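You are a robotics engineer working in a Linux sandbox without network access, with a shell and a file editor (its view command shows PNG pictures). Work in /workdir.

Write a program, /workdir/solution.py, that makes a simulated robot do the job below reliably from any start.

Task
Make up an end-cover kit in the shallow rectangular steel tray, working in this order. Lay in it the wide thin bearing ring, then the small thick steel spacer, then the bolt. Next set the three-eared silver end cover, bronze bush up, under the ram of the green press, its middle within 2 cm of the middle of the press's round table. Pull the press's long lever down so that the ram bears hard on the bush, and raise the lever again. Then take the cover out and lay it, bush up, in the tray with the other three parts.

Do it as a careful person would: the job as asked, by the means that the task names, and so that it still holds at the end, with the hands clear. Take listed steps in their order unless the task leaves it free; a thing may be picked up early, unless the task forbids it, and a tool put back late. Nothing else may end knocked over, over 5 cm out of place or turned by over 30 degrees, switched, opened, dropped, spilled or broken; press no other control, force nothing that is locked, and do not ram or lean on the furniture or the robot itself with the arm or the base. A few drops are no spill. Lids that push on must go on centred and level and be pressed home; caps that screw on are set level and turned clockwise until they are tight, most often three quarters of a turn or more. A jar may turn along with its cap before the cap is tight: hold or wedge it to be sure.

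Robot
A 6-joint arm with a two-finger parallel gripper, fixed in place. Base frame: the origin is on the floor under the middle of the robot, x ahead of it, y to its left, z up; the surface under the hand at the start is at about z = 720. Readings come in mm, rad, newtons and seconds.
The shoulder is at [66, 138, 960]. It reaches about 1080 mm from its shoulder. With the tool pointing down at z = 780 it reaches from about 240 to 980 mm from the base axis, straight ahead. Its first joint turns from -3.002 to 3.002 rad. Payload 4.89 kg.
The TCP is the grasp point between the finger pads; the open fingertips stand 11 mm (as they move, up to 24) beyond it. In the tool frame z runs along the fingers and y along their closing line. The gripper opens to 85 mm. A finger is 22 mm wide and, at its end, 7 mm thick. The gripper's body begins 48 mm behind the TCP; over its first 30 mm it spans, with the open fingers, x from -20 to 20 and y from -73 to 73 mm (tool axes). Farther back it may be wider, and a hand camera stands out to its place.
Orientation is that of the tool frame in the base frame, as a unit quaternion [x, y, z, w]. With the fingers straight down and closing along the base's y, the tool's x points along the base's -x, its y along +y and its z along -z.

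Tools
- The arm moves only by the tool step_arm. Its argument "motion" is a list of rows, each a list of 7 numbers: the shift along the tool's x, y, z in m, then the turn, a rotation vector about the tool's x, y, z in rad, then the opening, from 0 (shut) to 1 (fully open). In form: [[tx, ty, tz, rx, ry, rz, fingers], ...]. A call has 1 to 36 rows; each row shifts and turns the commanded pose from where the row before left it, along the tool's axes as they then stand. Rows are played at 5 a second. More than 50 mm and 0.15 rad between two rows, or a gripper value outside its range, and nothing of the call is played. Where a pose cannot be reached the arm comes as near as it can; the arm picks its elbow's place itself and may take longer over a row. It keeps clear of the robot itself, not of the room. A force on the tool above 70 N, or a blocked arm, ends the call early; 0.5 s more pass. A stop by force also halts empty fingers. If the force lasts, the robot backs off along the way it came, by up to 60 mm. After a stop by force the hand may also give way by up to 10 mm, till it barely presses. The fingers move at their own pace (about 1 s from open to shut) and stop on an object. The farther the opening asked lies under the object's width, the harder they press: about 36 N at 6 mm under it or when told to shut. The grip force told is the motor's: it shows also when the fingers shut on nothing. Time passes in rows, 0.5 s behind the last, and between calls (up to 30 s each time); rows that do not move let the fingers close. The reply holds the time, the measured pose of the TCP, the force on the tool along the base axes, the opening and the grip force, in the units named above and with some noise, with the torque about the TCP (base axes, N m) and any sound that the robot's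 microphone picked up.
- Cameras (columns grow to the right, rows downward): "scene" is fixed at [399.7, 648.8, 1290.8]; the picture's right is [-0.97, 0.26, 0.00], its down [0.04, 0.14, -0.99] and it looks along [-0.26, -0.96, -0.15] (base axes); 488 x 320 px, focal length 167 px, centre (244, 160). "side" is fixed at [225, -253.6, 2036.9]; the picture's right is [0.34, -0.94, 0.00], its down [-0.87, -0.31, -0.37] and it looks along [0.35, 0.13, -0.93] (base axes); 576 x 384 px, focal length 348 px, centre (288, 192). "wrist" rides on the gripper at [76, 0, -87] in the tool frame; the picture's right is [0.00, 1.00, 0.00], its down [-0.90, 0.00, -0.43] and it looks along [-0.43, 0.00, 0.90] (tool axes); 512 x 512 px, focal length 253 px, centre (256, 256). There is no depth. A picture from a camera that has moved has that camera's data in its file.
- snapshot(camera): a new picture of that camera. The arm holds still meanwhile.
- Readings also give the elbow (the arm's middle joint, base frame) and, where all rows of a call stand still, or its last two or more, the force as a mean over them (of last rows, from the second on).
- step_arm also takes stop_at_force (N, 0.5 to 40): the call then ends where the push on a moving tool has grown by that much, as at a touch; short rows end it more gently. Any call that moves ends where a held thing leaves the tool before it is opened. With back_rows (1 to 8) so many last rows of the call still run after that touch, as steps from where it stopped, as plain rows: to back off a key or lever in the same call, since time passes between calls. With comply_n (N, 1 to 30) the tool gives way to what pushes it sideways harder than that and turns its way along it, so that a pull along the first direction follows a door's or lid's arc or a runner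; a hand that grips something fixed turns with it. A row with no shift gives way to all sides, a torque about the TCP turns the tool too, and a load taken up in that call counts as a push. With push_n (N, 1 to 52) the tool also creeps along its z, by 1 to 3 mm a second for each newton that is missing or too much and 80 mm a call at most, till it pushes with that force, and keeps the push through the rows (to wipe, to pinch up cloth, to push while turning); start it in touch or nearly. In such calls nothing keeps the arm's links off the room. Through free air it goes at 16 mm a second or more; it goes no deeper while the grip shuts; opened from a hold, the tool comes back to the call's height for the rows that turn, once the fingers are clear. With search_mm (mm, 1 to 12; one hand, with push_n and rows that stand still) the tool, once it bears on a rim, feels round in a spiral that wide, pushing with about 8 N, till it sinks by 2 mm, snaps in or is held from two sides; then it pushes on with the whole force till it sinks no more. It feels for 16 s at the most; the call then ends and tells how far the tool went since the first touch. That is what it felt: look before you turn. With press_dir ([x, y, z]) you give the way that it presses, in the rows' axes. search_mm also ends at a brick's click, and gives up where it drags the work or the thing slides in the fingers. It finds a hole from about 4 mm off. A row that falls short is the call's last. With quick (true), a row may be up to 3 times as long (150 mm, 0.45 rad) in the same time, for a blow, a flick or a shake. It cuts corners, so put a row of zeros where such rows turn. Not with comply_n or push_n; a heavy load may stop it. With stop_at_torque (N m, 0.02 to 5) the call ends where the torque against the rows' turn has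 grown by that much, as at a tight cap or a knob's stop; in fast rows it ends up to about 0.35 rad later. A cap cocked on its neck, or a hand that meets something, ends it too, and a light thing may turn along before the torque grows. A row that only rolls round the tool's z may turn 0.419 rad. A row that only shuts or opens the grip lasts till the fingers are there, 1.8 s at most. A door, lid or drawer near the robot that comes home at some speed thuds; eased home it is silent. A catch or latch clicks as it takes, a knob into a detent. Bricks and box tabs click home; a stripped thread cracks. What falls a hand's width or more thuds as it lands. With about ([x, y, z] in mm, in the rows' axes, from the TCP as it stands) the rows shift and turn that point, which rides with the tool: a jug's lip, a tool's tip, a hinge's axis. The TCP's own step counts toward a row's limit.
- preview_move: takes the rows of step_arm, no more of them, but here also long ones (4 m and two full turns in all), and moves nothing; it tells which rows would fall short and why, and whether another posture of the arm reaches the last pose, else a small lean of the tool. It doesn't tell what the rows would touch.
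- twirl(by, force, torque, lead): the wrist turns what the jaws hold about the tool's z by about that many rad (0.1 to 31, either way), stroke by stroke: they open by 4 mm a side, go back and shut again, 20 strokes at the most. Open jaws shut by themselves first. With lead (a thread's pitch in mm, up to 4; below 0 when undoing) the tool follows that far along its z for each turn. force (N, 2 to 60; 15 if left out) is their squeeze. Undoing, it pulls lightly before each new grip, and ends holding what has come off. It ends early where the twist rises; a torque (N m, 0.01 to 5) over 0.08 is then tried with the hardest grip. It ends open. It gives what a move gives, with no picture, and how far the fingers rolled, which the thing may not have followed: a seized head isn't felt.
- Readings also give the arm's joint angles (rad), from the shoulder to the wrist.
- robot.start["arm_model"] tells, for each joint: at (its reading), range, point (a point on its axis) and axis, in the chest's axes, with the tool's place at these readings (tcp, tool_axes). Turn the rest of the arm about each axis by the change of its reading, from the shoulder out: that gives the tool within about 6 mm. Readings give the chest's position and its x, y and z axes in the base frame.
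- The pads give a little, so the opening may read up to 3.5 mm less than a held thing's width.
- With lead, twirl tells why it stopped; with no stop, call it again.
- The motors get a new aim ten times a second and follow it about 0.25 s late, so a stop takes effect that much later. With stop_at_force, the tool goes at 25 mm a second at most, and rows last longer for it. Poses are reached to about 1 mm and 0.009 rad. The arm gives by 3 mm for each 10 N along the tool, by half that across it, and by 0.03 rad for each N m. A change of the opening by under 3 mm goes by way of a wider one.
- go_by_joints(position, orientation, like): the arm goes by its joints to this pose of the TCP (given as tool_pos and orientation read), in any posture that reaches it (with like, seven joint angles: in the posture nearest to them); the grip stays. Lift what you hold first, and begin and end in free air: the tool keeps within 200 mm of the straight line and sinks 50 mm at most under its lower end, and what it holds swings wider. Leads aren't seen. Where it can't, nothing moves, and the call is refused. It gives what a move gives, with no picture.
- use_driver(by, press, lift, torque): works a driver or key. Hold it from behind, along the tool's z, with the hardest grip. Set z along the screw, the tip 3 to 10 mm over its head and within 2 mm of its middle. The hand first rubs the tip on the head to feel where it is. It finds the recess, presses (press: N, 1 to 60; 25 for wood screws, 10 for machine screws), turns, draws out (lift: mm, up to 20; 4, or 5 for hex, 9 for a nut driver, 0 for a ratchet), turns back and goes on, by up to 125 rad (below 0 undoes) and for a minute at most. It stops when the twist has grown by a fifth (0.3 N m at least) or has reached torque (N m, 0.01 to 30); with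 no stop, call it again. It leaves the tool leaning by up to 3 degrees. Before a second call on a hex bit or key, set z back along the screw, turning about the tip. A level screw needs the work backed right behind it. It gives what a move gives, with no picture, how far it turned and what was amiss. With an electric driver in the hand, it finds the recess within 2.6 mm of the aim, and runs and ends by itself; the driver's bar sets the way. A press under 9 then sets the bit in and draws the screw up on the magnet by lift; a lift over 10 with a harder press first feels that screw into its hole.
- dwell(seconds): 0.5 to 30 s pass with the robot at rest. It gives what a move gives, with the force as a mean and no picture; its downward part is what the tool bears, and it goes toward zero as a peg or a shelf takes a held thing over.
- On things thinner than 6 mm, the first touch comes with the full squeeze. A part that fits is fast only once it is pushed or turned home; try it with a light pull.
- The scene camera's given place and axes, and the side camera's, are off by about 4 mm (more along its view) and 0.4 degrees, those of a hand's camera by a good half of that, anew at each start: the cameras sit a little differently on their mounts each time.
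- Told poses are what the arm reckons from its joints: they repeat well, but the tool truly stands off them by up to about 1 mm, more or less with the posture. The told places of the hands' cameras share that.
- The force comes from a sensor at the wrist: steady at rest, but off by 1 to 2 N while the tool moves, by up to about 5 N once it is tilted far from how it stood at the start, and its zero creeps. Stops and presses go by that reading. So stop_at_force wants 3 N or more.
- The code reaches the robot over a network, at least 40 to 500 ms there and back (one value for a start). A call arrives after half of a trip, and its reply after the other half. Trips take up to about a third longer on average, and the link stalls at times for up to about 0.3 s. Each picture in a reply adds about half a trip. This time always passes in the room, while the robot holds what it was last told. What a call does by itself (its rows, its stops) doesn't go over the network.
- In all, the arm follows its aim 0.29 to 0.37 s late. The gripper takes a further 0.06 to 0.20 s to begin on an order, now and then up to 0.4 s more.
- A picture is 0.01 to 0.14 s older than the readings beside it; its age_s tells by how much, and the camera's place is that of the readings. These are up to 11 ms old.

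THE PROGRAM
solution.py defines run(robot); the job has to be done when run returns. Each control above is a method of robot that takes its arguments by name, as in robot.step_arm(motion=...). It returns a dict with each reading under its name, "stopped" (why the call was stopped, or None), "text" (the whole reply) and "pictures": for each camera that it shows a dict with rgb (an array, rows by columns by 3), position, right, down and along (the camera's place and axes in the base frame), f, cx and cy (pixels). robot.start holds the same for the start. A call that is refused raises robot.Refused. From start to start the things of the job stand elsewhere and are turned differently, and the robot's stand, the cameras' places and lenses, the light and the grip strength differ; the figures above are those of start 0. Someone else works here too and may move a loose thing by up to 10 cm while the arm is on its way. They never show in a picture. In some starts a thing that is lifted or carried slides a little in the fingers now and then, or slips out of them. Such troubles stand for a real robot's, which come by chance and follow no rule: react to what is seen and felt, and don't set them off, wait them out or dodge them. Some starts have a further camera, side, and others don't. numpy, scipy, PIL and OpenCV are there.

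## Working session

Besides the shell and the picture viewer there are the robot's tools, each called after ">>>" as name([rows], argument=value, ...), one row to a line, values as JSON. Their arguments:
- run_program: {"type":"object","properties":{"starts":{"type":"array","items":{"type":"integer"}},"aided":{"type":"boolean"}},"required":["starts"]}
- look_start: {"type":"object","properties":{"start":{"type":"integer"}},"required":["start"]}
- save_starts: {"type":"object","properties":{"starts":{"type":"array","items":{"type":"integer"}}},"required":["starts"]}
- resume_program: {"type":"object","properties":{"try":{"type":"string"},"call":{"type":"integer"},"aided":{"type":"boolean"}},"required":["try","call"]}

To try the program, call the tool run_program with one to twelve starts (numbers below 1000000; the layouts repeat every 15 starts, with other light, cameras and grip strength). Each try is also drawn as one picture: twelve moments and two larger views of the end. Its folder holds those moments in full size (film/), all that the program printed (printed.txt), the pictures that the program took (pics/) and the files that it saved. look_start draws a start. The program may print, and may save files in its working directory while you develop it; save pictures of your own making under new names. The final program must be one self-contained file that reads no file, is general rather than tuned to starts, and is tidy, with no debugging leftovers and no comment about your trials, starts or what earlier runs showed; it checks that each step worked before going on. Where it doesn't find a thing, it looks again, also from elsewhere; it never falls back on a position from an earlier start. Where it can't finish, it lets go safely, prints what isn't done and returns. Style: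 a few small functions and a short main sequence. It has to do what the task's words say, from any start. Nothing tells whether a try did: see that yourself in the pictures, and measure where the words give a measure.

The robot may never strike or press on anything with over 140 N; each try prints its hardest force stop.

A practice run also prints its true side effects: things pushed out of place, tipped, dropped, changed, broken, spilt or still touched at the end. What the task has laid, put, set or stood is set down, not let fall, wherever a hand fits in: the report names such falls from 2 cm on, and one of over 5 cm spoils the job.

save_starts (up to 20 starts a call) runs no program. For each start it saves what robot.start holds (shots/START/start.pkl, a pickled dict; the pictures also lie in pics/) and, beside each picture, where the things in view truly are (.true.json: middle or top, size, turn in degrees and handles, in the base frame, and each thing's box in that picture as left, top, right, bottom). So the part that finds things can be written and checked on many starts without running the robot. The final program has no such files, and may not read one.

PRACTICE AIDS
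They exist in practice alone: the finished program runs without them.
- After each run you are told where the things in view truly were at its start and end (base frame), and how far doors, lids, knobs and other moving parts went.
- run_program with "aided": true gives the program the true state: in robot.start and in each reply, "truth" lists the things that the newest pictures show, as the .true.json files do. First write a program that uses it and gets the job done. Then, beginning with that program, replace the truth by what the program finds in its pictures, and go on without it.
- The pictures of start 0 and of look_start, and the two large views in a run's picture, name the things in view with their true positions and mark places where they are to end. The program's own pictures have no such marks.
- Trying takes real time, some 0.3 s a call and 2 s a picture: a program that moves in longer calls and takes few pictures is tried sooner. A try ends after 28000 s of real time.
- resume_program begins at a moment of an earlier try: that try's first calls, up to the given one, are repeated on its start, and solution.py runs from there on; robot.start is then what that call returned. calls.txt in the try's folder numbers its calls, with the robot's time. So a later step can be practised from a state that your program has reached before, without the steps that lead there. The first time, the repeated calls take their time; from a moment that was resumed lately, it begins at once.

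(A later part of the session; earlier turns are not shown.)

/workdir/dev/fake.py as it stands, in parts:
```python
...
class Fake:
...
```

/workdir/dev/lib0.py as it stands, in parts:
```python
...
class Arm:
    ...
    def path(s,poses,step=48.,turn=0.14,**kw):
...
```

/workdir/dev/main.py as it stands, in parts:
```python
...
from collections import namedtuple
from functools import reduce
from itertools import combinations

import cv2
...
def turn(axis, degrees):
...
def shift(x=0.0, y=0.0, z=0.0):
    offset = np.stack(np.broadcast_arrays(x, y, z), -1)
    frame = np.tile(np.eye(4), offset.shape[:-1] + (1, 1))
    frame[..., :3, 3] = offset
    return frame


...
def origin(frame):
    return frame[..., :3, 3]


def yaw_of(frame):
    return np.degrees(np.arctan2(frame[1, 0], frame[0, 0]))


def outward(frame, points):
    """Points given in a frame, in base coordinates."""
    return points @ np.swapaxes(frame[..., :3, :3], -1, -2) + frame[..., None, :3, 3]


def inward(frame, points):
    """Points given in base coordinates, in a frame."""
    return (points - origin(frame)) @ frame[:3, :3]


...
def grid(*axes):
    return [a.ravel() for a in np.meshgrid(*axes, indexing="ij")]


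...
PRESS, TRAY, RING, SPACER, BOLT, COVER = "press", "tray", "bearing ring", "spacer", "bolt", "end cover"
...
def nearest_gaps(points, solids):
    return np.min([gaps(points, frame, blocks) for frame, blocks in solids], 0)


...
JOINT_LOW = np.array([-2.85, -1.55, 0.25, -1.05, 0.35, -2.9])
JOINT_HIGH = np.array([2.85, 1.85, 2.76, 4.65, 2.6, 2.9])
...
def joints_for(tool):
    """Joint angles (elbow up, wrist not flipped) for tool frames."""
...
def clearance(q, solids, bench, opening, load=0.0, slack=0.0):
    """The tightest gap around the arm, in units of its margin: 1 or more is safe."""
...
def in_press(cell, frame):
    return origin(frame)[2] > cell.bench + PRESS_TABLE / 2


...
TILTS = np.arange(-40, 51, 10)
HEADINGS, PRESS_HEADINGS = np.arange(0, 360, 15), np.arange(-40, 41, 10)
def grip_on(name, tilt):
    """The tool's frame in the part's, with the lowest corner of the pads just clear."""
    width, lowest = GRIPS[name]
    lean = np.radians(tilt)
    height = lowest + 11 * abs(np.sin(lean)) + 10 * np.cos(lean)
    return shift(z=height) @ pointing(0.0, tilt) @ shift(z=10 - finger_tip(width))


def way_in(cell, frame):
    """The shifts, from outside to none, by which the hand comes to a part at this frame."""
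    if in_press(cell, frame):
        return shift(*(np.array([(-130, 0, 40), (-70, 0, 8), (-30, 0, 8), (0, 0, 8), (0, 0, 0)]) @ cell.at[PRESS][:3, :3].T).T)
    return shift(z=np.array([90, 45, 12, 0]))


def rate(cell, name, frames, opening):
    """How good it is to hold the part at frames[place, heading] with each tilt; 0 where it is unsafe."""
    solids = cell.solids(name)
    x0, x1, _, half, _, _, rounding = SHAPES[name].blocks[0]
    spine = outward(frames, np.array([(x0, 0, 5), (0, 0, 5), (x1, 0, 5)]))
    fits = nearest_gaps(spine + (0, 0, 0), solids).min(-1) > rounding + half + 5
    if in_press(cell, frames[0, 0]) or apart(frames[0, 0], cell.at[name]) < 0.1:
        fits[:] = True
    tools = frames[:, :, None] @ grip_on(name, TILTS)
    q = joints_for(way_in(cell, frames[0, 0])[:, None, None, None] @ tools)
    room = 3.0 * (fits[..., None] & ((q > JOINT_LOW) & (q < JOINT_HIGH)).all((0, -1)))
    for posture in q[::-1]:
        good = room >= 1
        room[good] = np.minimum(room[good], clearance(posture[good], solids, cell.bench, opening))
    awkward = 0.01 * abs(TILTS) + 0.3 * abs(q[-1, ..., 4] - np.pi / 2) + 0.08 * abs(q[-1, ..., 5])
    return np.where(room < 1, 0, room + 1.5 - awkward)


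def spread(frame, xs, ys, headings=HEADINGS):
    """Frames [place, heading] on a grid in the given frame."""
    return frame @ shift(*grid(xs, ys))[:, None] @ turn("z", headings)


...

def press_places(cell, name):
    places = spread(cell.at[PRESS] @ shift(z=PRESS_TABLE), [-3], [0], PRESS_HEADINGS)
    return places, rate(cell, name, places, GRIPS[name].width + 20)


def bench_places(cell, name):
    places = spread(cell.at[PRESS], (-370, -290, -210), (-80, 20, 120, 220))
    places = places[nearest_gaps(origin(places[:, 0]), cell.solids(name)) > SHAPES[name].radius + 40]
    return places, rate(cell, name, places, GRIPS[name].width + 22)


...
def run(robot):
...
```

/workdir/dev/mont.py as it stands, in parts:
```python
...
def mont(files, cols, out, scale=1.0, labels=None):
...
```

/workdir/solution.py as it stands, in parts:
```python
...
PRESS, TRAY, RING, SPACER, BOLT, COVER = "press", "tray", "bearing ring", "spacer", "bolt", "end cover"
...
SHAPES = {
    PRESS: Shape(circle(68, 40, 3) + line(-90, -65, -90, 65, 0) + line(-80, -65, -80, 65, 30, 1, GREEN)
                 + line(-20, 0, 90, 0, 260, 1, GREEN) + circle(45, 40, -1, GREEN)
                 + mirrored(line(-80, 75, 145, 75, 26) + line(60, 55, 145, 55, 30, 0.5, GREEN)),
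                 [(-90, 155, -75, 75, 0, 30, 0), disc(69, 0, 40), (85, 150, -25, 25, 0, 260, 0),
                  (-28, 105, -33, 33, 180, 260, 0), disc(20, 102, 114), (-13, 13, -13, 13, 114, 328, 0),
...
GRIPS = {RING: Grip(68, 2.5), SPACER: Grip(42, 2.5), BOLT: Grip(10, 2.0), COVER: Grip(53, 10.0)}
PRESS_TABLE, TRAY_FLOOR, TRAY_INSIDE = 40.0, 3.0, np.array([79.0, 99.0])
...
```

```bash
cd /workdir; cat dev/wrap.py dev/build.sh dev/t2.py dev/fake.py dev/ov.py dev/mont.py
```

```text
# ---- development wrapper
import pickle, time
np.set_printoptions(suppress=True, precision=1, linewidth=200)
NAMES={PRESS:'arbor press table',TRAY:'steel drip tray',RING:'bearing outer ring',SPACER:'steel spacer',BOLT:'bolt',COVER:'bearing end cover'}
LOG=[]; CALLS=[]; KNOWN={}; PICS=[]
def say(*a): LOG.append(' '.join(str(x) for x in a))
def note_truth(r):
    for t in r.get('truth',[]) or []:
        for k,n in NAMES.items():
            if t['name']==n and (('top' in t)==(k==PRESS)): KNOWN[k]=t
def true_frame(name):
    t=KNOWN.get(name)
    if t is None: return None
    if name==PRESS: return shift(t['top'][0],t['top'][1],720)@turn('z',t['yaw']+90)
    return shift(t['centre'][0],t['centre'][1],t['foot_top_z'][0])@turn('z',t['yaw']+(90 if name==TRAY and TRAY_TURN else 0))
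TRAY_TURN=False
_view_of=Cell.view_of
def view_of(self,reply):
    note_truth(reply); v=_view_of(self,reply); v.index=len(PICS)
    p=reply['pictures']['wrist']
    PICS.append(dict(pic={k:(np.asarray(x) if not np.isscalar(x) else x) for k,x in p.items() if k!='rgb'},tool=self.measured(),width=self.width,load=self.load,err=self.camera_error.copy(),truth=dict(KNOWN),t=self.reading['t']))
    return v
Cell.view_of=view_of
_spot=spot
def spot(cell,name,views,near,radius,shun=()):
    T=true_frame(name); t0=time.time()
    if MODE=='truth':
        if T is None: frame,fit=shift(*near),0
        else: frame,fit=T,float(np.abs(origin(T)-near)[:2].max()<radius and not shun)
        if name==TRAY and name in cell.at and frame[:2,0]@cell.at[name][:2,0]<0: frame=frame@turn('z',180)
    else:
        frame,fit=_spot(cell,name,views,near,radius,shun)
    CALLS.append(dict(name=name,views=[v.index for v in views],near=np.array(near),radius=radius,truth=T,frame=frame,fit=fit,at={k:v.copy() for k,v in cell.at.items()},flush=cell.shapes[COVER] is not SHAPES[COVER],shun=list(shun),held=cell.held))
    e='' if T is None else f"err {origin(frame)-origin(T)} {(yaw_of(frame)-yaw_of(T)+90)%180-90 if SHAPES[name].period else 0:.1f} tilt {KNOWN[name].get('tilt')}"
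    say(f"SPOT {name} v={[v.index for v in views]} r={radius} fit={fit:.2f} at {origin(frame)} {yaw_of(frame):.0f} {e} ({time.time()-t0:.1f}s)")
    return frame,fit
_play=Cell.play
def play(self,frames,step=45.0,**guard):
    ok=_play(self,frames,step,**guard); r=self.reading; note_truth(r)
    extra=[l for l in r['text'].split('\n') if l.split(':')[0] not in('','t','tool_pos','orientation','force','torque','gripper_width','grasp_force','joint angles','elbow','chest position','chest axes',"joints allow a turn about the tool's z of",'mean force')]
    say(f"  t={r['t']} p={r['tool_pos']} e={r['tool_pos']-origin(frames[-1])} F={r['force']} w={r['gripper_width']} g={r['grasp_force']}",*extra)
    return ok
Cell.play=play
def traced(f):
    def g(cell,*a,**k):
        say('>',f.__name__,*[x for x in a if isinstance(x,(str,int,float,np.integer))])
        try: out=f(cell,*a,**k)
        except Trouble as e: say('! ',f.__name__,e); raise
        if f.__name__=='plan_transfer': say('PLAN',a[0],'tilt',out[1],'from',origin(out[0]),round(yaw_of(out[0])),'to',origin(out[2]),round(yaw_of(out[2])))
        if f.__name__=='calibrate': say('CAL',cell.camera_error,cell.bench)
        return out
    return g
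for _n in TRACE: globals()[_n]=traced(globals()[_n])
_run=run
def run(robot):
    try: _run(robot)
    finally:
        if not getattr(robot,'fake',0):
            open('log.txt','w').write('\n'.join(LOG)); pickle.dump((PICS,CALLS),open('rec.pkl','wb'))
#!/bin/bash
cd /workdir
{ cat dev/main.py; echo "MODE='$1'"; echo "TRACE='plan_transfer pick_up set_down recover locate survey calibrate work_lever'.split()"; cat dev/wrap.py; } > solution.py
import sys,time; sys.path.insert(0,'dev'); sys.path.insert(0,'.')
import solution as S, fake
for n in map(int,sys.argv[1:]):
    S.LOG.clear(); S.KNOWN.clear(); S.PICS.clear(); t=time.time(); f=fake.Fake(n); print('==',n)
    S.run(f); print('  ',' | '.join(l[5:].split(' from')[0] for l in S.LOG if l.startswith('PLAN')),'calls',f.n,'pics',len(S.PICS),'t',round(f.t),round(time.time()-t))
import pickle, json, numpy as np, glob, copy
from scipy.spatial.transform import Rotation as Rot
W={'bearing outer ring':66,'steel spacer':40,'bolt':8,'bearing end cover':50}
class Fake:
    fake=1
    class Refused(Exception): pass
    def __init__(s,n,things=None):
        s.start=pickle.load(open(f'shots/{n}/start.pkl','rb')); th={}
        for f in glob.glob(f'shots/{n}/pics/*.true.json'):
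            for t in json.load(open(f))['things']: th[t['name']+('T' if 'top' in t else '')]=t
        s.th=things or th; s.p=np.array(s.start['tool_pos']); s.R=Rot.from_quat(s.start['orientation']); s.t=0; s.held=None; s.w=85; s.n=0
        s.start['truth']=copy.deepcopy(list(s.th.values()))
    def step_arm(s,motion,**k):
        assert len(motion)<=36; s.n+=1
        for r in motion:
            assert np.linalg.norm(r[:3])<=.05 and np.linalg.norm(r[3:6])<=.15
            s.p=s.p+s.R.apply(r[:3])*1000; s.R=s.R*Rot.from_rotvec(r[3:6]); s.t+=.2
        w=r[6]*85
        if s.held:
            n,off,yaw0,R0=s.held; t=s.th[n]; c=s.p+s.R.apply(off); h=t['size'][2]
            z=760 if c[2]-h/2>750 else 720
            t['centre']=[c[0],c[1],z+h/2]; t['foot_top_z']=[z,z+h]; t['yaw']=yaw0+(s.R*R0.inv()).as_euler('zyx',degrees=True)[0]
            if w>W[n]: s.held=None
            else: w=W[n]
        else:
            for n in W:
                if w<W[n] and np.linalg.norm(s.th[n]['centre']-s.p)<30:
                    s.held=(n,s.R.inv().apply(s.th[n]['centre']-s.p),s.th[n]['yaw'],s.R); w=W[n]
            if s.p[2]>1150 and w<22: w=22
        return dict(s.start,tool_pos=s.p.round(1).tolist(),orientation=s.R.as_quat(),gripper_width=w,t=round(s.t,1),text='',truth=copy.deepcopy(list(s.th.values())))
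    def snapshot(s,camera):
        M=s.R.as_matrix(); p=dict(s.start['pictures']['wrist'],position=s.p+M@[76,0,-87],right=M@[0,1,0],down=M@[-.9025,0,-.4305],along=M@[-.4305,0,.9025])
        return dict(pictures={'wrist':p},truth=copy.deepcopy(list(s.th.values())))
import numpy as np, cv2, json
from PIL import Image
from scipy.spatial.transform import Rotation as Rot
np.set_printoptions(suppress=True,precision=1,linewidth=200)
def load(f):
    d=json.load(open(f[:-4]+'.json')); d={k:(np.array(v) if isinstance(v,list) else v) for k,v in d.items()}
    d['rgb']=np.array(Image.open(f).convert('RGB')); return d
def proj(c,P):
    d=np.asarray(P,float)-c['position']; z=d@c['along']
    return np.stack([c['cx']+c['f']*(d@c['right'])/z,c['cy']+c['f']*(d@c['down'])/z],-1)
def ray(c,u,v): return c['along']+(u-c['cx'])/c['f']*c['right']+(v-c['cy'])/c['f']*c['down']
def hit(c,u,v,ax,val):
    r=ray(c,u,v); return c['position']+r*(val-c['position'][ax])/r[ax]
def tri(obs):
    A=np.zeros((3,3));b=np.zeros(3)
    for c,u,v in obs:
        r=ray(c,u,v); r/=np.linalg.norm(r); M=np.eye(3)-np.outer(r,r); A+=M; b+=M@c['position']
    return np.linalg.solve(A,b)
def box(x0,x1,y0,y1,z0,z1):
    L=[]
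    for z in(z0,z1): L.append([[x0,y0,z],[x1,y0,z],[x1,y1,z],[x0,y1,z],[x0,y0,z]])
    for x in(x0,x1):
        for y in(y0,y1): L.append([[x,y,z0],[x,y,z1]])
    return [np.array(l,float) for l in L]
def circ(x,y,z,r):
    a=np.linspace(0,2*np.pi,60); return [np.stack([x+r*np.cos(a),y+r*np.sin(a),z+0*a],1)]
def draw(c,lines,crop=None,s=3,col=(255,0,255),gamma=1.0):
    im=c['rgb']; 
    x0,y0,x1,y1=crop or (0,0,im.shape[1],im.shape[0])
    im=cv2.resize(im[y0:y1,x0:x1],None,fx=s,fy=s,interpolation=cv2.INTER_CUBIC)
    if gamma!=1: im=((im/255.)**gamma*255).astype(np.uint8)
    for l in lines:
        if ((l-c['position'])@c['along']).min()<10: continue
        p=(proj(c,l)-[x0,y0])*s-0.5
        cv2.polylines(im,[np.round(p*8).astype(np.int32)],False,col,1,cv2.LINE_AA,3)
    return im
def fix(c,x):
    d=dict(c); M=np.stack([c['right'],c['down'],c['along']],1)
    d['position']=c['position']+M@x[:3]; M=M@Rot.from_rotvec(np.radians(x[3:6])*0.1).as_matrix()
    d['right'],d['down'],d['along']=M.T; return d
import sys, numpy as np, cv2
from PIL import Image
def mont(files, cols, out, scale=1.0, labels=None):
    ims=[np.array(Image.open(f).convert('RGB')) if isinstance(f,str) else f for f in files]
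    h=max(i.shape[0] for i in ims); w=max(i.shape[1] for i in ims)
    rows=(len(ims)+cols-1)//cols
    M=np.zeros((rows*h,cols*w,3),np.uint8)
    for k,i in enumerate(ims):
        i=i.copy()
        if labels: cv2.putText(i,str(labels[k]),(4,14),cv2.FONT_HERSHEY_SIMPLEX,0.5,(255,255,0),1)
        M[(k//cols)*h:(k//cols)*h+i.shape[0],(k%cols)*w:(k%cols)*w+i.shape[1]]=i
    if scale!=1: M=cv2.resize(M,None,fx=scale,fy=scale,interpolation=cv2.INTER_CUBIC if scale>1 else cv2.INTER_AREA)
    Image.fromarray(M).save(out)
if __name__=='__main__':
    import pickle
    for a,b,n in [(0,6,'a'),(6,12,'b'),(12,18,'c')]:
        ds=[pickle.load(open(f'shots/{s}/start.pkl','rb')) for s in range(a,b)]
        mont([d['pictures']['wrist']['rgb'] for d in ds],3,f'dev/w_{n}.png',labels=list(range(a,b)))
        mont([d['pictures']['side']['rgb'] for d in ds],3,f'dev/s_{n}.png',labels=list(range(a,b)))
        mont([d['pictures']['scene']['rgb'] for d in ds],3,f'dev/c_{n}.png',labels=list(range(a,b)))
```

```bash
cd /workdir; dev/build.sh truth; cat > dev/t3.py <<'E'
import sys,time; sys.path.insert(0,'dev'); sys.path.insert(0,'.')
import numpy as np, solution as S, fake
orig=S.plan_transfer
def pt(cell,name,dest):
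    if name==S.COVER and dest is S.tray_places:
        frame=cell.at[name]
        picks=S.spread(S.shift(*S.origin(frame)),[0],[0],S.yaw_of(cell.at[S.PRESS])+S.PRESS_HEADINGS)
        print('at',S.origin(frame),S.in_press(cell,frame))
        print('taking',S.rate(cell,name,picks,75)[0].max(0))
        pl,se=dest(cell,name); print('setting',se.max((0,1)))
        pl,se=S.bench_places(cell,name); print('bench',se.max((0,1)))
        for k in cell.at: print(k,S.inward(cell.at[S.TRAY],S.origin(cell.at[k])))
        raise SystemExit
    return orig(cell,name,dest)
S.plan_transfer=pt
S.run(fake.Fake(int(sys.argv[1])))
E
python3 dev/t3.py 0; python3 dev/t3.py 3
```

```text
at [ 727. -250.  760.] True
taking [0.  0.  0.  0.  0.  0.  0.  0.  0.  3.7]
setting [0. 0. 0. 0. 0. 0. 0. 0. 0. 0.]
bench [4.1 4.2 4.3 4.4 4.5 4.4 4.3 4.2 4.1 3.9]
press [-200.4  173.8    0. ]
end cover [-200.5  176.7   40. ]
bearing ring [38.  38.7  0. ]
spacer [ 51.  -47.3   0. ]
bolt [-25.2  62.    0. ]
tray [0. 0. 0.]
at [ 443.9 -725.9  760. ] True
taking [0.  0.  0.  0.  0.  0.  0.  0.  0.  3.8]
setting [0. 0. 0. 0. 0. 0. 0. 0. 0. 0.]
bench [4.1 4.2 4.3 4.4 4.5 4.4 4.3 4.2 4.1 4. ]
press [ 179.6 -121.6    0. ]
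end cover [ 179.6 -124.6   40. ]
bearing ring [  7.6 -58.    0. ]
spacer [-30.6  23.7   0. ]
bolt [25.2 20.7  0. ]
tray [0. 0. 0.]
```

```bash
cd /workdir; cat > dev/t4.py <<'E'
import sys,time; sys.path.insert(0,'dev'); sys.path.insert(0,'.')
import numpy as np, solution as S, fake
from solution import *
def pt(cell,name,dest):
    for part in GRIPS:
        x, y = TRAY_INSIDE - SHAPES[part].radius - 7
        pl=spread(cell.at[TRAY] @ shift(z=TRAY_FLOOR), np.linspace(-x, x, 6), np.linspace(-y, y, 7))
        r=rate(cell, part, pl, GRIPS[part].width + 12)
        print(part); print(r.max((1,2)).reshape(6,7))
    print(inward(cell.at[PRESS],origin(cell.at[TRAY])), yaw_of(cell.at[TRAY])-yaw_of(cell.at[PRESS]))
    pl,se=dest(cell,name); print(se.max((1,2)).reshape(6,7))
    raise SystemExit
S.plan_transfer=pt
S.run(fake.Fake(int(sys.argv[1])))
E
python3 dev/t4.py 0
```

```text
bearing ring
[[0.  4.1 4.1 4.1 4.1 4.1 0. ]
 [4.  4.1 4.1 4.1 4.2 4.2 3.8]
 [4.1 4.2 4.2 4.2 4.2 4.2 4.3]
 [4.2 4.3 4.3 4.3 4.3 4.3 4.3]
 [4.3 4.3 4.3 4.3 4.3 4.3 4.3]
 [0.  4.3 4.3 4.3 4.3 4.4 0. ]]
spacer
[[0.  4.  4.  4.  3.9 3.9 0. ]
 [2.2 4.1 4.1 4.1 4.1 4.2 4.2]
 [3.6 4.2 4.2 4.2 4.2 4.2 4.2]
 [4.2 4.3 4.3 4.3 4.3 4.3 4.2]
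 [4.3 4.3 4.4 4.4 4.4 4.4 4.4]
 [0.  4.4 4.4 4.4 4.4 4.4 0. ]]
bolt
[[4.1 4.1 4.1 4.1 4.1 4.2 4.2]
 [4.1 4.1 4.1 4.1 4.2 4.2 4.3]
 [4.2 4.2 4.2 4.2 4.2 4.2 4.3]
 [4.3 4.3 4.3 4.3 4.3 4.3 4.3]
 [4.3 4.3 4.3 4.3 4.4 4.4 4.4]
 [4.4 4.4 4.4 4.5 4.5 4.5 4.5]]
end cover
[[4.1 4.2 4.2 4.2 4.2 4.2 4.2]
 [4.2 4.2 4.2 4.2 4.2 4.2 4.2]
 [4.2 4.2 4.2 4.2 4.2 4.2 4.3]
 [4.3 4.3 4.3 4.3 4.3 4.3 4.3]
 [4.3 4.3 4.3 4.3 4.3 4.3 4.3]
 [4.3 4.3 4.3 4.3 4.3 4.3 4.3]]
[184. 191.   0.] 87.0
[[0.  2.3 2.3 2.3 2.3 2.3 0. ]
 [2.3 2.3 2.3 2.3 2.3 2.3 2.3]
 [2.3 2.3 2.3 2.3 2.3 2.3 2.3]
 [2.3 2.3 2.3 2.3 2.3 2.3 2.3]
 [2.3 2.3 2.3 2.3 2.3 2.3 2.3]
 [0.  2.3 2.3 2.3 2.3 2.3 0. ]]
```

```bash
cd /workdir; python3 - <<'E'
import re
s=open('dev/main.py').read()
a=s.index('def rate(cell'); b=s.index('def press_places')
s=s[:a]+'''def spine(name, frames):
    """Points along the middle of a part at these frames, and how far the part stands out from them."""
    x0, x1, _, half, _, _, rounding = SHAPES[name].blocks[0]
    return outward(frames, np.array([(x0, 0, 5), (0, 0, 5), (x1, 0, 5)])), rounding + half


def rate(cell, name, frames, opening, free=3.0):
    """How good it is to hold the part at frames[place, heading] with each tilt: 0 where it is unsafe,
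    else more than 1. free is the room that the part itself has there."""
    solids = cell.solids(name)
    q = joints_for(way_in(cell, frames[0, 0])[:, None, None, None] @ frames[:, :, None] @ grip_on(name, TILTS))
    room = np.minimum(free, 3.0)[..., None] * ((q > JOINT_LOW) & (q < JOINT_HIGH)).all((0, -1))
    for posture in q[::-1]:
        good = room >= 1
        room[good] = np.minimum(room[good], clearance(posture[good], solids, cell.bench, opening))
    awkward = 0.01 * abs(TILTS) + 0.3 * abs(q[-1, ..., 4] - np.pi / 2) + 0.08 * abs(q[-1, ..., 5])
    return np.where(room < 1, 0, room + 1.5 - awkward)


def spread(frame, xs, ys, headings=HEADINGS):
    """Frames [place, heading] on a grid in the given frame."""
    return frame @ shift(*grid(xs, ys))[:, None] @ turn("z", headings)


def tray_places(cell, name):
    """Places in the tray, rated also by the room that they leave for the cover."""
    x, y = TRAY_INSIDE - spine(name, np.eye(4))[1] - 12
    places = spread(cell.at[TRAY] @ shift(z=TRAY_FLOOR), np.linspace(-x, x, 7), np.linspace(-y, y, 9))
    points, thickness = spine(name, places)
    free = (nearest_gaps(points, cell.solids(name)).min(-1) - thickness) / 4
    if name != COVER:
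        last, rating = tray_places(cell, COVER)
        gap = np.linalg.norm(points[..., None, :2] - origin(last)[:, 0, :2], axis=-1).min(-2) - thickness
        left = np.minimum((gap - SHAPES[COVER].radius) / 4, rating.max((1, 2)) - 1).max(-1)
        free = np.minimum(free, np.maximum(left, 1))
    return places, rate(cell, name, places, GRIPS[name].width + 12, free)


'''+s[b:]
s=s.replace("from functools import reduce\nfrom itertools import combinations\n","")
open('dev/main.py','w').write(s)
E
dev/build.sh truth; (python3 dev/t2.py 0 1 2 3 4 5 6 7 > /tmp/a.txt &  python3 dev/t2.py 8 9 10 11 12 13 14 > /tmp/b.txt; wait); cat /tmp/a.txt /tmp/b.txt | cut -c1-220
```

```text
== 0
Trying again: there is no safe way to move the end cover.
Trying again: there is no safe way to move the end cover.
Trying again: there is no safe way to move the end cover.
Trying again: there is no safe way to move the end cover.
Trying again: there is no safe way to move the end cover.
Trying again: there is no safe way to move the end cover.
Trying again: there is no safe way to move the end cover.
Trying again: there is no safe way to move the end cover.
Stopped: the end cover would not stay where it belongs. Not done: lay the cover in the tray.
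   bearing ring tilt 10 | spacer tilt 20 | bolt tilt 10 | end cover tilt 50 calls 131 pics 39 t 204 4
== 1
Trying again: there is no safe way to move the end cover.
Trying again: there is no safe way to move the end cover.
Trying again: there is no safe way to move the end cover.
Trying again: there is no safe way to move the end cover.
Trying again: there is no safe way to move the end cover.
Trying again: there is no safe way to move the end cover.
Trying again: there is no safe way to move the end cover.
Trying again: there is no safe way to move the end cover.
Stopped: the end cover would not stay where it belongs. Not done: lay the cover in the tray.
   bearing ring tilt 10 | spacer tilt 20 | bolt tilt 0 | end cover tilt 50 calls 131 pics 39 t 196 4
== 2
Trying again: there is no safe way to move the end cover.
Trying again: there is no safe way to move the end cover.
Trying again: there is no safe way to move the end cover.
Trying again: there is no safe way to move the end cover.
Trying again: there is no safe way to move the end cover.
Trying again: there is no safe way to move the end cover.
Trying again: there is no safe way to move the end cover.
Trying again: there is no safe way to move the end cover.
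Stopped: the end cover would not stay where it belongs. Not done: lay the cover in the tray.
   bearing ring tilt 0 | spacer tilt 10 | bolt tilt 0 | end cover tilt 50 calls 132 pics 39 t 194 4
== 3
Trying again: there is no safe way to move the end cover.
Trying again: there is no safe way to move the end cover.
Trying again: there is no safe way to move the end cover.
Trying again: there is no safe way to move the end cover.
Trying again: there is no safe way to move the end cover.
Trying again: there is no safe way to move the end cover.
Trying again: there is no safe way to move the end cover.
Trying again: there is no safe way to move the end cover.
Stopped: the end cover would not stay where it belongs. Not done: lay the cover in the tray.
   bearing ring tilt 10 | spacer tilt 20 | bolt tilt 10 | end cover tilt 50 calls 131 pics 39 t 197 4
== 4
Trying again: there is no safe way to move the end cover.
Trying again: there is no safe way to move the end cover.
Trying again: there is no safe way to move the end cover.
Trying again: there is no safe way to move the end cover.
Trying again: there is no safe way to move the end cover.
Trying again: there is no safe way to move the end cover.
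Trying again: there is no safe way to move the end cover.
Trying again: there is no safe way to move the end cover.
Stopped: the end cover would not stay where it belongs. Not done: lay the cover in the tray.
   bearing ring tilt 0 | spacer tilt 10 | bolt tilt 0 | end cover tilt 50 calls 132 pics 39 t 196 5
== 5
Trying again: there is no safe way to move the end cover.
Trying again: there is no safe way to move the end cover.
Trying again: there is no safe way to move the end cover.
Trying again: there is no safe way to move the end cover.
Trying again: there is no safe way to move the end cover.
Trying again: there is no safe way to move the end cover.
Trying again: there is no safe way to move the end cover.
Trying again: there is no safe way to move the end cover.
Stopped: the end cover would not stay where it belongs. Not done: lay the cover in the tray.
   bearing ring tilt 0 | spacer tilt 10 | bolt tilt 0 | end cover tilt 50 calls 132 pics 39 t 196 5
== 6
Trying again: there is no safe way to move the end cover.
Trying again: there is no safe way to move the end cover.
Trying again: there is no safe way to move the end cover.
Trying again: there is no safe way to move the end cover.
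Trying again: there is no safe way to move the end cover.
Trying again: there is no safe way to move the end cover.
Trying again: there is no safe way to move the end cover.
Trying again: there is no safe way to move the end cover.
Stopped: the end cover would not stay where it belongs. Not done: lay the cover in the tray.
   bearing ring tilt 0 | spacer tilt 10 | bolt tilt 0 | end cover tilt 50 calls 132 pics 39 t 198 5
== 7
Trying again: there is no safe way to move the end cover.
Trying again: there is no safe way to move the end cover.
Trying again: there is no safe way to move the end cover.
Trying again: there is no safe way to move the end cover.
Trying again: there is no safe way to move the end cover.
Trying again: there is no safe way to move the end cover.
Trying again: there is no safe way to move the end cover.
Trying again: there is no safe way to move the end cover.
Stopped: the end cover would not stay where it belongs. Not done: lay the cover in the tray.
   bearing ring tilt 0 | spacer tilt 10 | bolt tilt 0 | end cover tilt 50 calls 133 pics 39 t 204 4
== 8
Trying again: there is no safe way to move the end cover.
Trying again: there is no safe way to move the end cover.
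Trying again: there is no safe way to move the end cover.
Trying again: there is no safe way to move the end cover.
Trying again: there is no safe way to move the end cover.
Trying again: there is no safe way to move the end cover.
Trying again: there is no safe way to move the end cover.
Trying again: there is no safe way to move the end cover.
Stopped: the end cover would not stay where it belongs. Not done: lay the cover in the tray.
   bearing ring tilt 0 | spacer tilt 0 | bolt tilt 10 | end cover tilt 50 calls 132 pics 39 t 199 4
== 9
Trying again: there is no safe way to move the end cover.
Trying again: there is no safe way to move the end cover.
Trying again: there is no safe way to move the end cover.
Trying again: there is no safe way to move the end cover.
Trying again: there is no safe way to move the end cover.
Trying again: there is no safe way to move the end cover.
Trying again: there is no safe way to move the end cover.
Trying again: there is no safe way to move the end cover.
Stopped: the end cover would not stay where it belongs. Not done: lay the cover in the tray.
   bearing ring tilt 10 | spacer tilt -30 | bolt tilt 10 | end cover tilt 50 calls 132 pics 39 t 199 4
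== 10
Trying again: there is no safe way to move the end cover.
Trying again: there is no safe way to move the end cover.
Trying again: there is no safe way to move the end cover.
Trying again: there is no safe way to move the end cover.
Trying again: there is no safe way to move the end cover.
Trying again: there is no safe way to move the end cover.
Trying again: there is no safe way to move the end cover.
Trying again: there is no safe way to move the end cover.
Stopped: the end cover would not stay where it belongs. Not done: lay the cover in the tray.
   bearing ring tilt 0 | spacer tilt 10 | bolt tilt 0 | end cover tilt 50 calls 132 pics 39 t 198 5
== 11
Trying again: there is no safe way to move the end cover.
Trying again: there is no safe way to move the end cover.
Trying again: there is no safe way to move the end cover.
Trying again: there is no safe way to move the end cover.
Trying again: there is no safe way to move the end cover.
Trying again: there is no safe way to move the end cover.
Trying again: there is no safe way to move the end cover.
Trying again: there is no safe way to move the end cover.
Stopped: the end cover would not stay where it belongs. Not done: lay the cover in the tray.
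   bearing ring tilt 0 | spacer tilt 0 | bolt tilt 0 | end cover tilt 50 calls 131 pics 39 t 183 5
== 12
Trying again: there is no safe way to move the end cover.
Trying again: there is no safe way to move the end cover.
Trying again: there is no safe way to move the end cover.
Trying again: there is no safe way to move the end cover.
Trying again: there is no safe way to move the end cover.
Trying again: there is no safe way to move the end cover.
Trying again: there is no safe way to move the end cover.
Trying again: there is no safe way to move the end cover.
Stopped: the end cover would not stay where it belongs. Not done: lay the cover in the tray.
   bearing ring tilt -10 | spacer tilt 20 | bolt tilt 0 | end cover tilt 50 calls 131 pics 39 t 197 5
== 13
Trying again: there is no safe way to move the end cover.
Trying again: there is no safe way to move the end cover.
Trying again: there is no safe way to move the end cover.
Trying again: there is no safe way to move the end cover.
Trying again: there is no safe way to move the end cover.
Trying again: there is no safe way to move the end cover.
Trying again: there is no safe way to move the end cover.
Trying again: there is no safe way to move the end cover.
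Stopped: the end cover would not stay where it belongs. Not done: lay the cover in the tray.
   bearing ring tilt 0 | spacer tilt 10 | bolt tilt 0 | end cover tilt 50 calls 132 pics 39 t 201 5
== 14
Trying again: there is no safe way to move the end cover.
Trying again: there is no safe way to move the end cover.
Trying again: there is no safe way to move the end cover.
Trying again: there is no safe way to move the end cover.
Trying again: there is no safe way to move the end cover.
Trying again: there is no safe way to move the end cover.
Trying again: there is no safe way to move the end cover.
Trying again: there is no safe way to move the end cover.
Stopped: the end cover would not stay where it belongs. Not done: lay the cover in the tray.
   bearing ring tilt 0 | spacer tilt 0 | bolt tilt 0 | end cover tilt 50 calls 132 pics 39 t 193 5
```

```bash
cd /workdir; python3 dev/t3.py 0; python3 dev/t3.py 11
```

```text
at [ 727. -250.  760.] True
taking [0.  0.  0.  0.  0.  0.  0.  0.  0.  3.7]
setting [0. 0. 0. 0. 0. 0. 0. 0. 0. 0.]
bench [4.1 4.2 4.3 4.4 4.5 4.4 4.3 4.2 4.1 3.9]
press [-200.4  173.8    0. ]
end cover [-200.5  176.7   40. ]
bearing ring [22. 53.  0.]
spacer [-46.   49.5   0. ]
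bolt [ 19.  -19.3   0. ]
tray [0. 0. 0.]
at [690.9 266.9 760. ] True
taking [0.  0.  0.  0.  0.  0.  0.  0.  0.  3.6]
setting [0. 0. 0. 0. 0. 0. 0. 0. 0. 0.]
bench [4.1 4.2 4.3 4.4 4.5 4.4 4.3 4.2 4.1 4. ]
press [-173.9  -66.5    0. ]
end cover [-173.9  -63.5   40. ]
bearing ring [-22.  53.   0.]
spacer [46.  49.5  0. ]
bolt [ 38.  -57.7   0. ]
tray [0. 0. 0.]
```

```bash
cd /workdir; python3 - <<'E'
s=open('dev/main.py').read()
s=s.replace('''    x, y = TRAY_INSIDE - spine(name, np.eye(4))[1] - 12
    places = spread(cell.at[TRAY] @ shift(z=TRAY_FLOOR), np.linspace(-x, x, 7), np.linspace(-y, y, 9))
''','''    spans = [np.linspace(-half, half, int(half / 3) + 1) for half in TRAY_INSIDE - spine(name, np.eye(4))[1] - 8]
    places = spread(cell.at[TRAY] @ shift(z=TRAY_FLOOR), *spans)
''')
open('dev/main.py','w').write(s)
E
dev/build.sh truth; (python3 dev/t2.py 0 1 2 3 4 5 6 7 > /tmp/a.txt &  python3 dev/t2.py 8 9 10 11 12 13 14 > /tmp/b.txt; wait); cat /tmp/a.txt /tmp/b.txt | uniq | grep -v '^==' | cut -c1-220 | sed 's/bearing //g;s/end cover/cover/g;s/ tilt//g' | head -40
```

```text
The kit is made up.
   ring 0 | spacer 20 | bolt 10 | cover 50 | cover 50 calls 124 pics 34 t 224 7
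The kit is made up.
   ring 0 | spacer 20 | bolt 0 | cover 50 | cover 50 calls 123 pics 34 t 211 6
The kit is made up.
   ring 0 | spacer 10 | bolt 10 | cover 50 | cover 50 | cover 10 calls 138 pics 36 t 229 7
The kit is made up.
   ring 30 | spacer 10 | bolt 0 | cover 50 | cover 50 calls 123 pics 34 t 212 6
The kit is made up.
   ring 0 | spacer 10 | bolt 0 | cover 50 | cover 50 calls 124 pics 34 t 213 7
The kit is made up.
   ring 0 | spacer 0 | bolt 0 | cover 50 | cover 50 calls 124 pics 34 t 213 9
The kit is made up.
   ring 0 | spacer 10 | bolt 0 | cover 50 | cover 50 calls 123 pics 34 t 215 8
The kit is made up.
   ring -10 | spacer 10 | bolt 10 | cover 50 | cover 50 | cover 10 calls 139 pics 36 t 243 6
The kit is made up.
   ring 0 | spacer 0 | bolt 30 | cover 50 | cover 50 | cover 20 calls 138 pics 36 t 236 5
The kit is made up.
   ring 30 | spacer 20 | bolt 20 | cover 50 | cover 50 calls 123 pics 34 t 221 6
The kit is made up.
   ring 10 | spacer 0 | bolt 20 | cover 50 | cover 50 calls 123 pics 34 t 208 8
The kit is made up.
   ring 0 | spacer 0 | bolt 0 | cover 50 | cover 50 calls 123 pics 34 t 197 11
The kit is made up.
   ring 0 | spacer 20 | bolt 0 | cover 50 | cover 50 calls 123 pics 34 t 220 7
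The kit is made up.
   ring 0 | spacer 10 | bolt 20 | cover 50 | cover 50 | cover 10 calls 138 pics 36 t 232 7
The kit is made up.
   ring 0 | spacer 0 | bolt 0 | cover 50 | cover 50 calls 124 pics 34 t 209 9
```

>>> run_program(starts=[1,2,3], aided=true)

```text
start 1: the program ran to its end; ended at 191 s after 97 calls; force stops 0; side effects: none; picture: runs/005_start1/film.png
truly, at the start (base frame, mm): bearing outer ring middle [520.0, -374.0, 728.0], turned 175.0 degrees; steel drip tray middle [905.0, -237.0, 732.0], turned 88.0 degrees; steel spacer middle [278.0, -222.0, 729.0], turned -28.0 degrees; bolt middle [461.0, -60.0, 729.0], turned 64.0 degrees; bearing end cover middle [543.0, -253.0, 730.0], turned 91.0 degrees; arbor press table top [730.0, -400.0, 760.0], turned -90.0 degrees; press lever middle [833.0, -459.0, 1086.0], turned to -0.0 degrees (shut 0.0, open 118.0); steel drip tray top [905.0, -237.0, 723.0], turned 88.0 degrees
truly, at the end (base frame, mm): bearing outer ring middle [855.0, -205.0, 732.0], turned 178.0 degrees; steel drip tray middle [905.0, -237.0, 732.0], turned 88.0 degrees; steel spacer middle [852.0, -280.0, 733.0], turned 50.0 degrees; bolt middle [933.0, -190.0, 733.0], turned -168.0 degrees; bearing end cover middle [543.0, -253.0, 730.0], turned 91.0 degrees; arbor press table top [730.0, -400.0, 760.0], turned -90.0 degrees; press lever middle [833.0, -459.0, 1086.0], turned to -0.0 degrees (shut 0.0, open 118.0); steel drip tray top [905.0, -237.0, 723.0], turned 88.0 degrees; red degreaser wick tin middle [834.0, -30.0, 744.0], turned -90.0 degrees; gauge lifting lever middle [645.0, -74.0, 858.0], turned to -0.0 degrees (shut 0.0, open 60.0); gauge plunger middle [640.0, -30.0, 801.0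], slid to -0.0 (shut 0.0, open 37.0); press ram middle [730.0, -400.0, 926.0], slid to 0.0 (shut 0.0, open 45.0); bronze bush middle [543.0, -253.0, 741.0], slid to 0.0 (shut 0.0, open 11.0); red swing brake lever middle [1288.0, 86.0, 776.0], turned to 0.0 degrees (shut 0.0, open 90.0)
truly, parts that move: press lever turns from 0 (shut) to 118 (open) degrees: -0 at the start, -0 to -0 on the way, -0 at the end; press ram slides from 0 (shut) to 45 (open) mm: 0 at the start, 0 to 0 on the way, 0 at the end; gauge lifting lever turns from 0 (shut) to 60 (open) degrees: -0 at the start, -0 to -0 on the way, -0 at the end; bronze bush slides from 0 (shut) to 11 (open) mm: 0 at the start, 0 to 0 on the way, 0 at the end; gauge plunger slides from 0 (shut) to 37 (open) mm: -0 at the start, -0 to -0 on the way, -0 at the end; heater switch turns from 0 (shut) to 90 (open) degrees: 0 at the start, 0 to 0 on the way, 0 at the end; safety gear drawer slides from 0 (shut) to 360 (open) mm: 0 at the start, 0 to 0 on the way, 0 at the end; black clamp lever turns from 0 (shut) to 90 (open) degrees: 0 at the start, 0 to 0 on the way, 0 at the end
Trying again: the bolt is no longer where it was.
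Stopped: stopped in row 9: the arm was blocked; the commanded pose is now the measured one. Not done: lay the bolt in the tray; set the cover under the ram; press the bush and raise the lever; lay the cover in the tray.

start 2: the program ran to its end; ended at 356 s after 178 calls; force stops 0; side effects: none; picture: runs/005_start2/film.png
truly, at the start (base frame, mm): bearing outer ring middle [623.0, -275.0, 728.0], turned -47.0 degrees; steel drip tray middle [911.0, -150.0, 732.0], turned -98.0 degrees; steel spacer middle [571.0, -494.0, 729.0], turned -112.0 degrees; bolt middle [530.0, -31.0, 729.0], turned 1.0 degrees; bearing end cover middle [510.0, -142.0, 730.0], turned -96.0 degrees; arbor press table top [780.0, -350.0, 760.0], turned -90.0 degrees; press lever middle [883.0, -409.0, 1086.0], turned to -0.0 degrees (shut 0.0, open 118.0); steel drip tray top [911.0, -150.0, 723.0], turned -98.0 degrees
truly, at the end (base frame, mm): bearing outer ring middle [865.0, -113.0, 732.0], turned -68.0 degrees; steel drip tray middle [911.0, -150.0, 732.0], turned -98.0 degrees; steel spacer middle [852.0, -186.0, 733.0], turned -129.0 degrees; bolt middle [962.0, -109.0, 733.0], turned -24.0 degrees; bearing end cover middle [935.0, -175.0, 734.0], turned -83.0 degrees; arbor press table top [780.0, -350.0, 760.0], turned -90.0 degrees; press lever middle [883.0, -409.0, 1086.0], turned to -0.0 degrees (shut 0.0, open 118.0); steel drip tray top [911.0, -150.0, 723.0], turned -98.0 degrees; bronze bush middle [935.0, -175.0, 734.0], slid to 10.7 (shut 0.0, open 11.0); press ram middle [780.0, -350.0, 926.0], slid to 0.0 (shut 0.0, open 45.0); red degreaser wick tin middle [919.0, 20.0, 744.0], turned -90.0 degrees; gauge lifting lever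 middle [695.0, -24.0, 858.0], turned to -0.0 degrees (shut 0.0, open 60.0); gauge plunger middle [690.0, 20.0, 801.0], slid to -0.0 (shut 0.0, open 37.0)
truly, parts that move: press lever turns from 0 (shut) to 118 (open) degrees: -0 at the start, -0 to 109.4 on the way, -0 at the end; press ram slides from 0 (shut) to 45 (open) mm: 0 at the start, 0 to 38.2 on the way, 0 at the end; gauge lifting lever turns from 0 (shut) to 60 (open) degrees: -0 at the start, -0 to -0 on the way, -0 at the end; gauge plunger slides from 0 (shut) to 37 (open) mm: -0 at the start, -0 to -0 on the way, -0 at the end; heater switch turns from 0 (shut) to 90 (open) degrees: 0 at the start, 0 to 0 on the way, 0 at the end; safety gear drawer slides from 0 (shut) to 360 (open) mm: 0 at the start, 0 to 0 on the way, 0 at the end; bronze bush slides from 0 (shut) to 11 (open) mm: 0 at the start, 0 to 10.7 on the way, 10.7 at the end; gauge power key slides from 0 (shut) to 2 (open) mm: -0 at the start, -0 to -0 on the way, -0 at the end
The kit is made up.

start 3: the program ran to its end; ended at 281 s after 150 calls; force stops 0; side effects: none; picture: runs/005_start3/film.png
truly, at the start (base frame, mm): bearing outer ring middle [518.0, -534.0, 728.0], turned -127.0 degrees; steel drip tray middle [659.0, -687.0, 732.0], turned -135.0 degrees; steel spacer middle [214.0, -633.0, 729.0], turned 95.0 degrees; bolt middle [319.0, -323.0, 729.0], turned -145.0 degrees; bearing end cover middle [439.0, -354.0, 730.0], turned -127.0 degrees; arbor press table top [446.0, -728.0, 760.0], turned -135.0 degrees; press lever middle [477.0, -842.0, 1086.0], turned to -0.0 degrees (shut 0.0, open 118.0); steel drip tray top [659.0, -687.0, 723.0], turned -135.0 degrees
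truly, at the end (base frame, mm): bearing outer ring middle [673.0, -744.0, 732.0], turned -154.0 degrees; steel drip tray middle [659.0, -687.0, 732.0], turned -135.0 degrees; steel spacer middle [705.0, -678.0, 733.0], turned 90.0 degrees; bolt middle [415.0, -610.0, 727.0], turned -155.0 degrees; bearing end cover middle [439.0, -354.0, 730.0], turned -127.0 degrees; arbor press table top [446.0, -728.0, 760.0], turned -135.0 degrees; press lever middle [477.0, -842.0, 1086.0], turned to -0.0 degrees (shut 0.0, open 118.0); steel drip tray top [659.0, -687.0, 723.0], turned -135.0 degrees; press ram middle [446.0, -728.0, 926.0], slid to 0.0 (shut 0.0, open 45.0); gauge lifting lever middle [616.0, -438.0, 858.0], turned to -0.0 degrees (shut 0.0, open 60.0); bronze bush middle [439.0, -354.0, 741.0], slid to 0.0 (shut 0.0, open 11.0); gauge plunger middle [644.0, -403.0, 801.0], slid to -0.0 (shut 0.0, open 37.0); safety gear drawer middle [153.0, -534.0, 597.0], slid to 0.0 (shut 0.0, open 360.0); red degreaser wick tin middle [786.0, -546.0, 744.0], turned -135.0 degrees; heater switch middle [97.0, -844.0, 808.0], turned to 0.0 degrees (shut 0.0, open 90.0)
truly, parts that move: press lever turns from 0 (shut) to 118 (open) degrees: -0 at the start, -0 to -0 on the way, -0 at the end; press ram slides from 0 (shut) to 45 (open) mm: 0 at the start, 0 to 0 on the way, 0 at the end; gauge lifting lever turns from 0 (shut) to 60 (open) degrees: -0 at the start, -0 to -0 on the way, -0 at the end; gauge plunger slides from 0 (shut) to 37 (open) mm: -0 at the start, -0 to -0 on the way, -0 at the end; heater switch turns from 0 (shut) to 90 (open) degrees: 0 at the start, 0 to 0 on the way, 0 at the end; safety gear drawer slides from 0 (shut) to 360 (open) mm: 0 at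 the start, 0 to 0 on the way, 0 at the end; bronze bush slides from 0 (shut) to 11 (open) mm: 0 at the start, 0 to 0 on the way, 0 at the end; bolts drawer slides from 0 (shut) to 360 (open) mm: 0 at the start, 0 to 0 on the way, 0 at the end
Trying again: stopped in row 6: the held thing left the tool; the commanded pose is now the measured one.
Trying again: the bolt is no longer where it was.
Trying again: stopped in row 17: the held thing left the tool; the commanded pose is now the measured one.
Trying again: the bolt is not in the fingers.
Trying again: there is no safe way to move the bolt.
Trying again: there is no safe way to move the bolt.
Trying again: there is no safe way to move the bolt.
Trying again: there is no safe way to move the bolt.
Trying again: there is no safe way to move the bolt.
Stopped: the bolt would not stay where it belongs. Not done: lay the bolt in the tray; set the cover under the ram; press the bush and raise the lever; lay the cover in the tray.
```

```bash
cd /workdir; tail -22 runs/005_start1/log.txt | cut -c1-230; echo; grep -n -B3 -A8 'left the tool' runs/005_start3/log.txt | cut -c1-260 | head -70
```

```text
tail: cannot open 'runs/005_start1/log.txt' for reading: No such file or directory
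grep: runs/005_start3/log.txt: No such file or directory
```

```bash
cd /workdir; ls runs/005_start1 runs/005_start1/* | head -40; ls *.txt *.pkl; tail -5 runs/005_start1/calls.txt | cut -c1-300
```

```text
runs/005_start1/calls.txt
runs/005_start1/film.png
runs/005_start1/printed.txt
runs/005_start1/solution.py

runs/005_start1:
calls.txt
film
film.png
pics
printed.txt
solution.py

runs/005_start1/film:
00_0s.png
01_14s.png
02_32s.png
03_43s.png
04_61s.png
05_80s.png
06_95s.png
07_114s.png
08_130s.png
09_149s.png
10_176s.png
11_191s.png

runs/005_start1/pics:
000_scene.json
000_scene.png
000_side.json
000_side.png
000_wrist.json
000_wrist.png
002_wrist.json
002_wrist.png
005_wrist.json
005_wrist.png
007_wrist.json
007_wrist.png
93 182.9 s step_arm
94 184.3 s step_arm
95 186.5 s step_arm
96 187.9 s step_arm
97 190.4 s step_armls: cannot access '*.txt': No such file or directory
ls: cannot access '*.pkl': No such file or directory
```

```bash
cd /workdir; sed -i "s/if not getattr(robot,'fake',0):/if type(robot).__name__!='Fake':/" dev/wrap.py; dev/build.sh truth
```

```text
(no output)
```

View /workdir/runs/005_start1/film/11_191s.png

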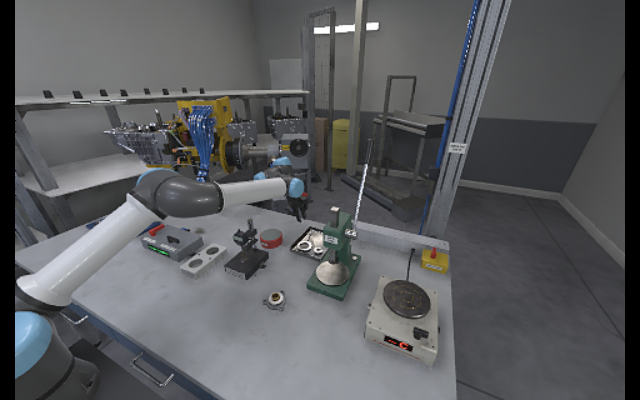

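>>> run_program(starts=[1], aided=true)

```text
start 1: the program ran to its end; ended at 354 s after 173 calls; force stops 0; side effects: end cover was dropped, not set down; bearing end cover was let fall 15 cm into its place; picture: runs/006_start1/film.png
truly, at the start (base frame, mm): bearing outer ring middle [520.0, -374.0, 728.0], turned 175.0 degrees; steel drip tray middle [905.0, -237.0, 732.0], turned 88.0 degrees; steel spacer middle [278.0, -222.0, 729.0], turned -28.0 degrees; bolt middle [461.0, -60.0, 729.0], turned 64.0 degrees; bearing end cover middle [543.0, -253.0, 730.0], turned 91.0 degrees; arbor press table top [730.0, -400.0, 760.0], turned -90.0 degrees; press lever middle [833.0, -459.0, 1086.0], turned to -0.0 degrees (shut 0.0, open 118.0); steel drip tray top [905.0, -237.0, 723.0], turned 88.0 degrees
truly, at the end (base frame, mm): bearing outer ring middle [855.0, -205.0, 732.0], turned 178.0 degrees; steel drip tray middle [905.0, -237.0, 732.0], turned 88.0 degrees; steel spacer middle [851.0, -280.0, 733.0], turned 51.0 degrees; bolt middle [933.0, -190.0, 733.0], turned -168.0 degrees; bearing end cover middle [938.0, -280.0, 744.0], turned 44.0 degrees; arbor press table top [730.0, -400.0, 760.0], turned -90.0 degrees; press lever middle [833.0, -459.0, 1086.0], turned to -0.0 degrees (shut 0.0, open 118.0); steel drip tray top [905.0, -237.0, 723.0], turned 88.0 degrees; bronze bush middle [938.0, -280.0, 745.0], slid to 10.6 (shut 0.0, open 11.0); press ram middle [730.0, -400.0, 926.0], slid to 0.0 (shut 0.0, open 45.0); red degreaser wick tin middle [834.0, -30.0, 744.0], turned -90.0 degrees; gauge lifting lever middle [645.0, -74.0, 858.0], turned to -0.0 degrees (shut 0.0, open 60.0); gauge plunger middle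 [640.0, -30.0, 801.0], slid to -0.0 (shut 0.0, open 37.0)
truly, parts that move: press lever turns from 0 (shut) to 118 (open) degrees: -0 at the start, -0 to 109.4 on the way, -0 at the end; press ram slides from 0 (shut) to 45 (open) mm: 0 at the start, 0 to 38.2 on the way, 0 at the end; gauge lifting lever turns from 0 (shut) to 60 (open) degrees: -0 at the start, -0 to -0 on the way, -0 at the end; bronze bush slides from 0 (shut) to 11 (open) mm: 0 at the start, 0 to 10.6 on the way, 10.6 at the end; gauge plunger slides from 0 (shut) to 37 (open) mm: -0 at the start, -0 to -0 on the way, -0 at the end; heater switch turns from 0 (shut) to 90 (open) degrees: 0 at the start, 0 to 0 on the way, 0 at the end; safety gear drawer slides from 0 (shut) to 360 (open) mm: 0 at the start, 0 to 0 on the way, 0 at the end; black clamp lever turns from 0 (shut) to 90 (open) degrees: 0 at the start, 0 to 0 on the way, 0 at the end
Trying again: stopped in row 3: the arm was blocked (hand on something outside); the commanded pose is now the measured one.
The kit is made up.
```

```bash
cd /workdir; d=$(ls -d runs/*_start1|tail -1); tail -12 $d/log.txt | cut -c1-330; grep -c . $d/log.txt; python3 - <<'E'
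import sys; sys.path.insert(0,'dev')
import glob
from mont import mont
d=sorted(glob.glob('runs/*_start1'))[-1]
f=sorted(glob.glob(d+'/pics/*_wrist.png')); print(len(f))
mont(f[:20],5,'dev/a.png',0.6,labels=[x[-13:-10] for x in f[:20]])
E
```

```text
  t=333.1 p=[754.3, -247.6, 992.8] e=[0.5 0.1 0.3] F=[1.2, -0.6, 1.0] w=69.6 g=0.0 hardest press of base, trunk or arm so far: 46 N stops so far: 1
SPOT end cover v=[32] r=120 fit=0.00 at [ 938. -280.  720.] 44 err [0. 0. 0.] 0.0 tilt 15 (0.0s)
  t=338.0 p=[582.6, -346.2, 992.6] e=[0.9 0.9 0.1] F=[1.6, -0.5, 1.9] w=69.6 g=0.0 hardest press of base, trunk or arm so far: 46 N stops so far: 1
SPOT end cover v=[33] r=120 fit=0.00 at [ 938. -280.  720.] 44 err [0. 0. 0.] 0.0 tilt 15 (0.0s)
> survey 0
  t=341.2 p=[487.5, -521.7, 1010.7] e=[0.8 0.4 0.2] F=[-0.2, 0.6, -1.0] w=69.6 g=0.0 hardest press of base, trunk or arm so far: 46 N stops so far: 1
  t=344.1 p=[509.8, -282.8, 1010.7] e=[0.9 0.3 0.2] F=[-0.7, 0.8, -1.5] w=69.6 g=0.0 hardest press of base, trunk or arm so far: 46 N stops so far: 1
  t=347.4 p=[509.9, 38.5, 1010.0] e=[ 0.   0.7 -0.5] F=[0.3, 0.2, -1.1] w=69.6 g=0.0 hardest press of base, trunk or arm so far: 46 N stops so far: 1
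  t=350.6 p=[787.5, -133.3, 1010.4] e=[ 0.7  0.9 -0.1] F=[0.9, -0.5, 0.7] w=69.6 g=0.0 hardest press of base, trunk or arm so far: 46 N stops so far: 1
SPOT end cover v=[34, 35, 36, 37] r=560 fit=1.00 at [ 938. -280.  720.] 44 err [0. 0. 0.] 0.0 tilt 15 (0.0s)
  t=353.3 p=[919.2, -235.2, 873.3] e=[ 0.7  0.3 -0.2] F=[1.1, -1.1, 1.5] w=69.6 g=0.1 hardest press of base, trunk or arm so far: 46 N stops so far: 1
SPOT end cover v=[38] r=120 fit=1.00 at [ 938. -280.  720.] 44 err [0. 0. 0.] 0.0 tilt 15 (0.0s)
215
39
```

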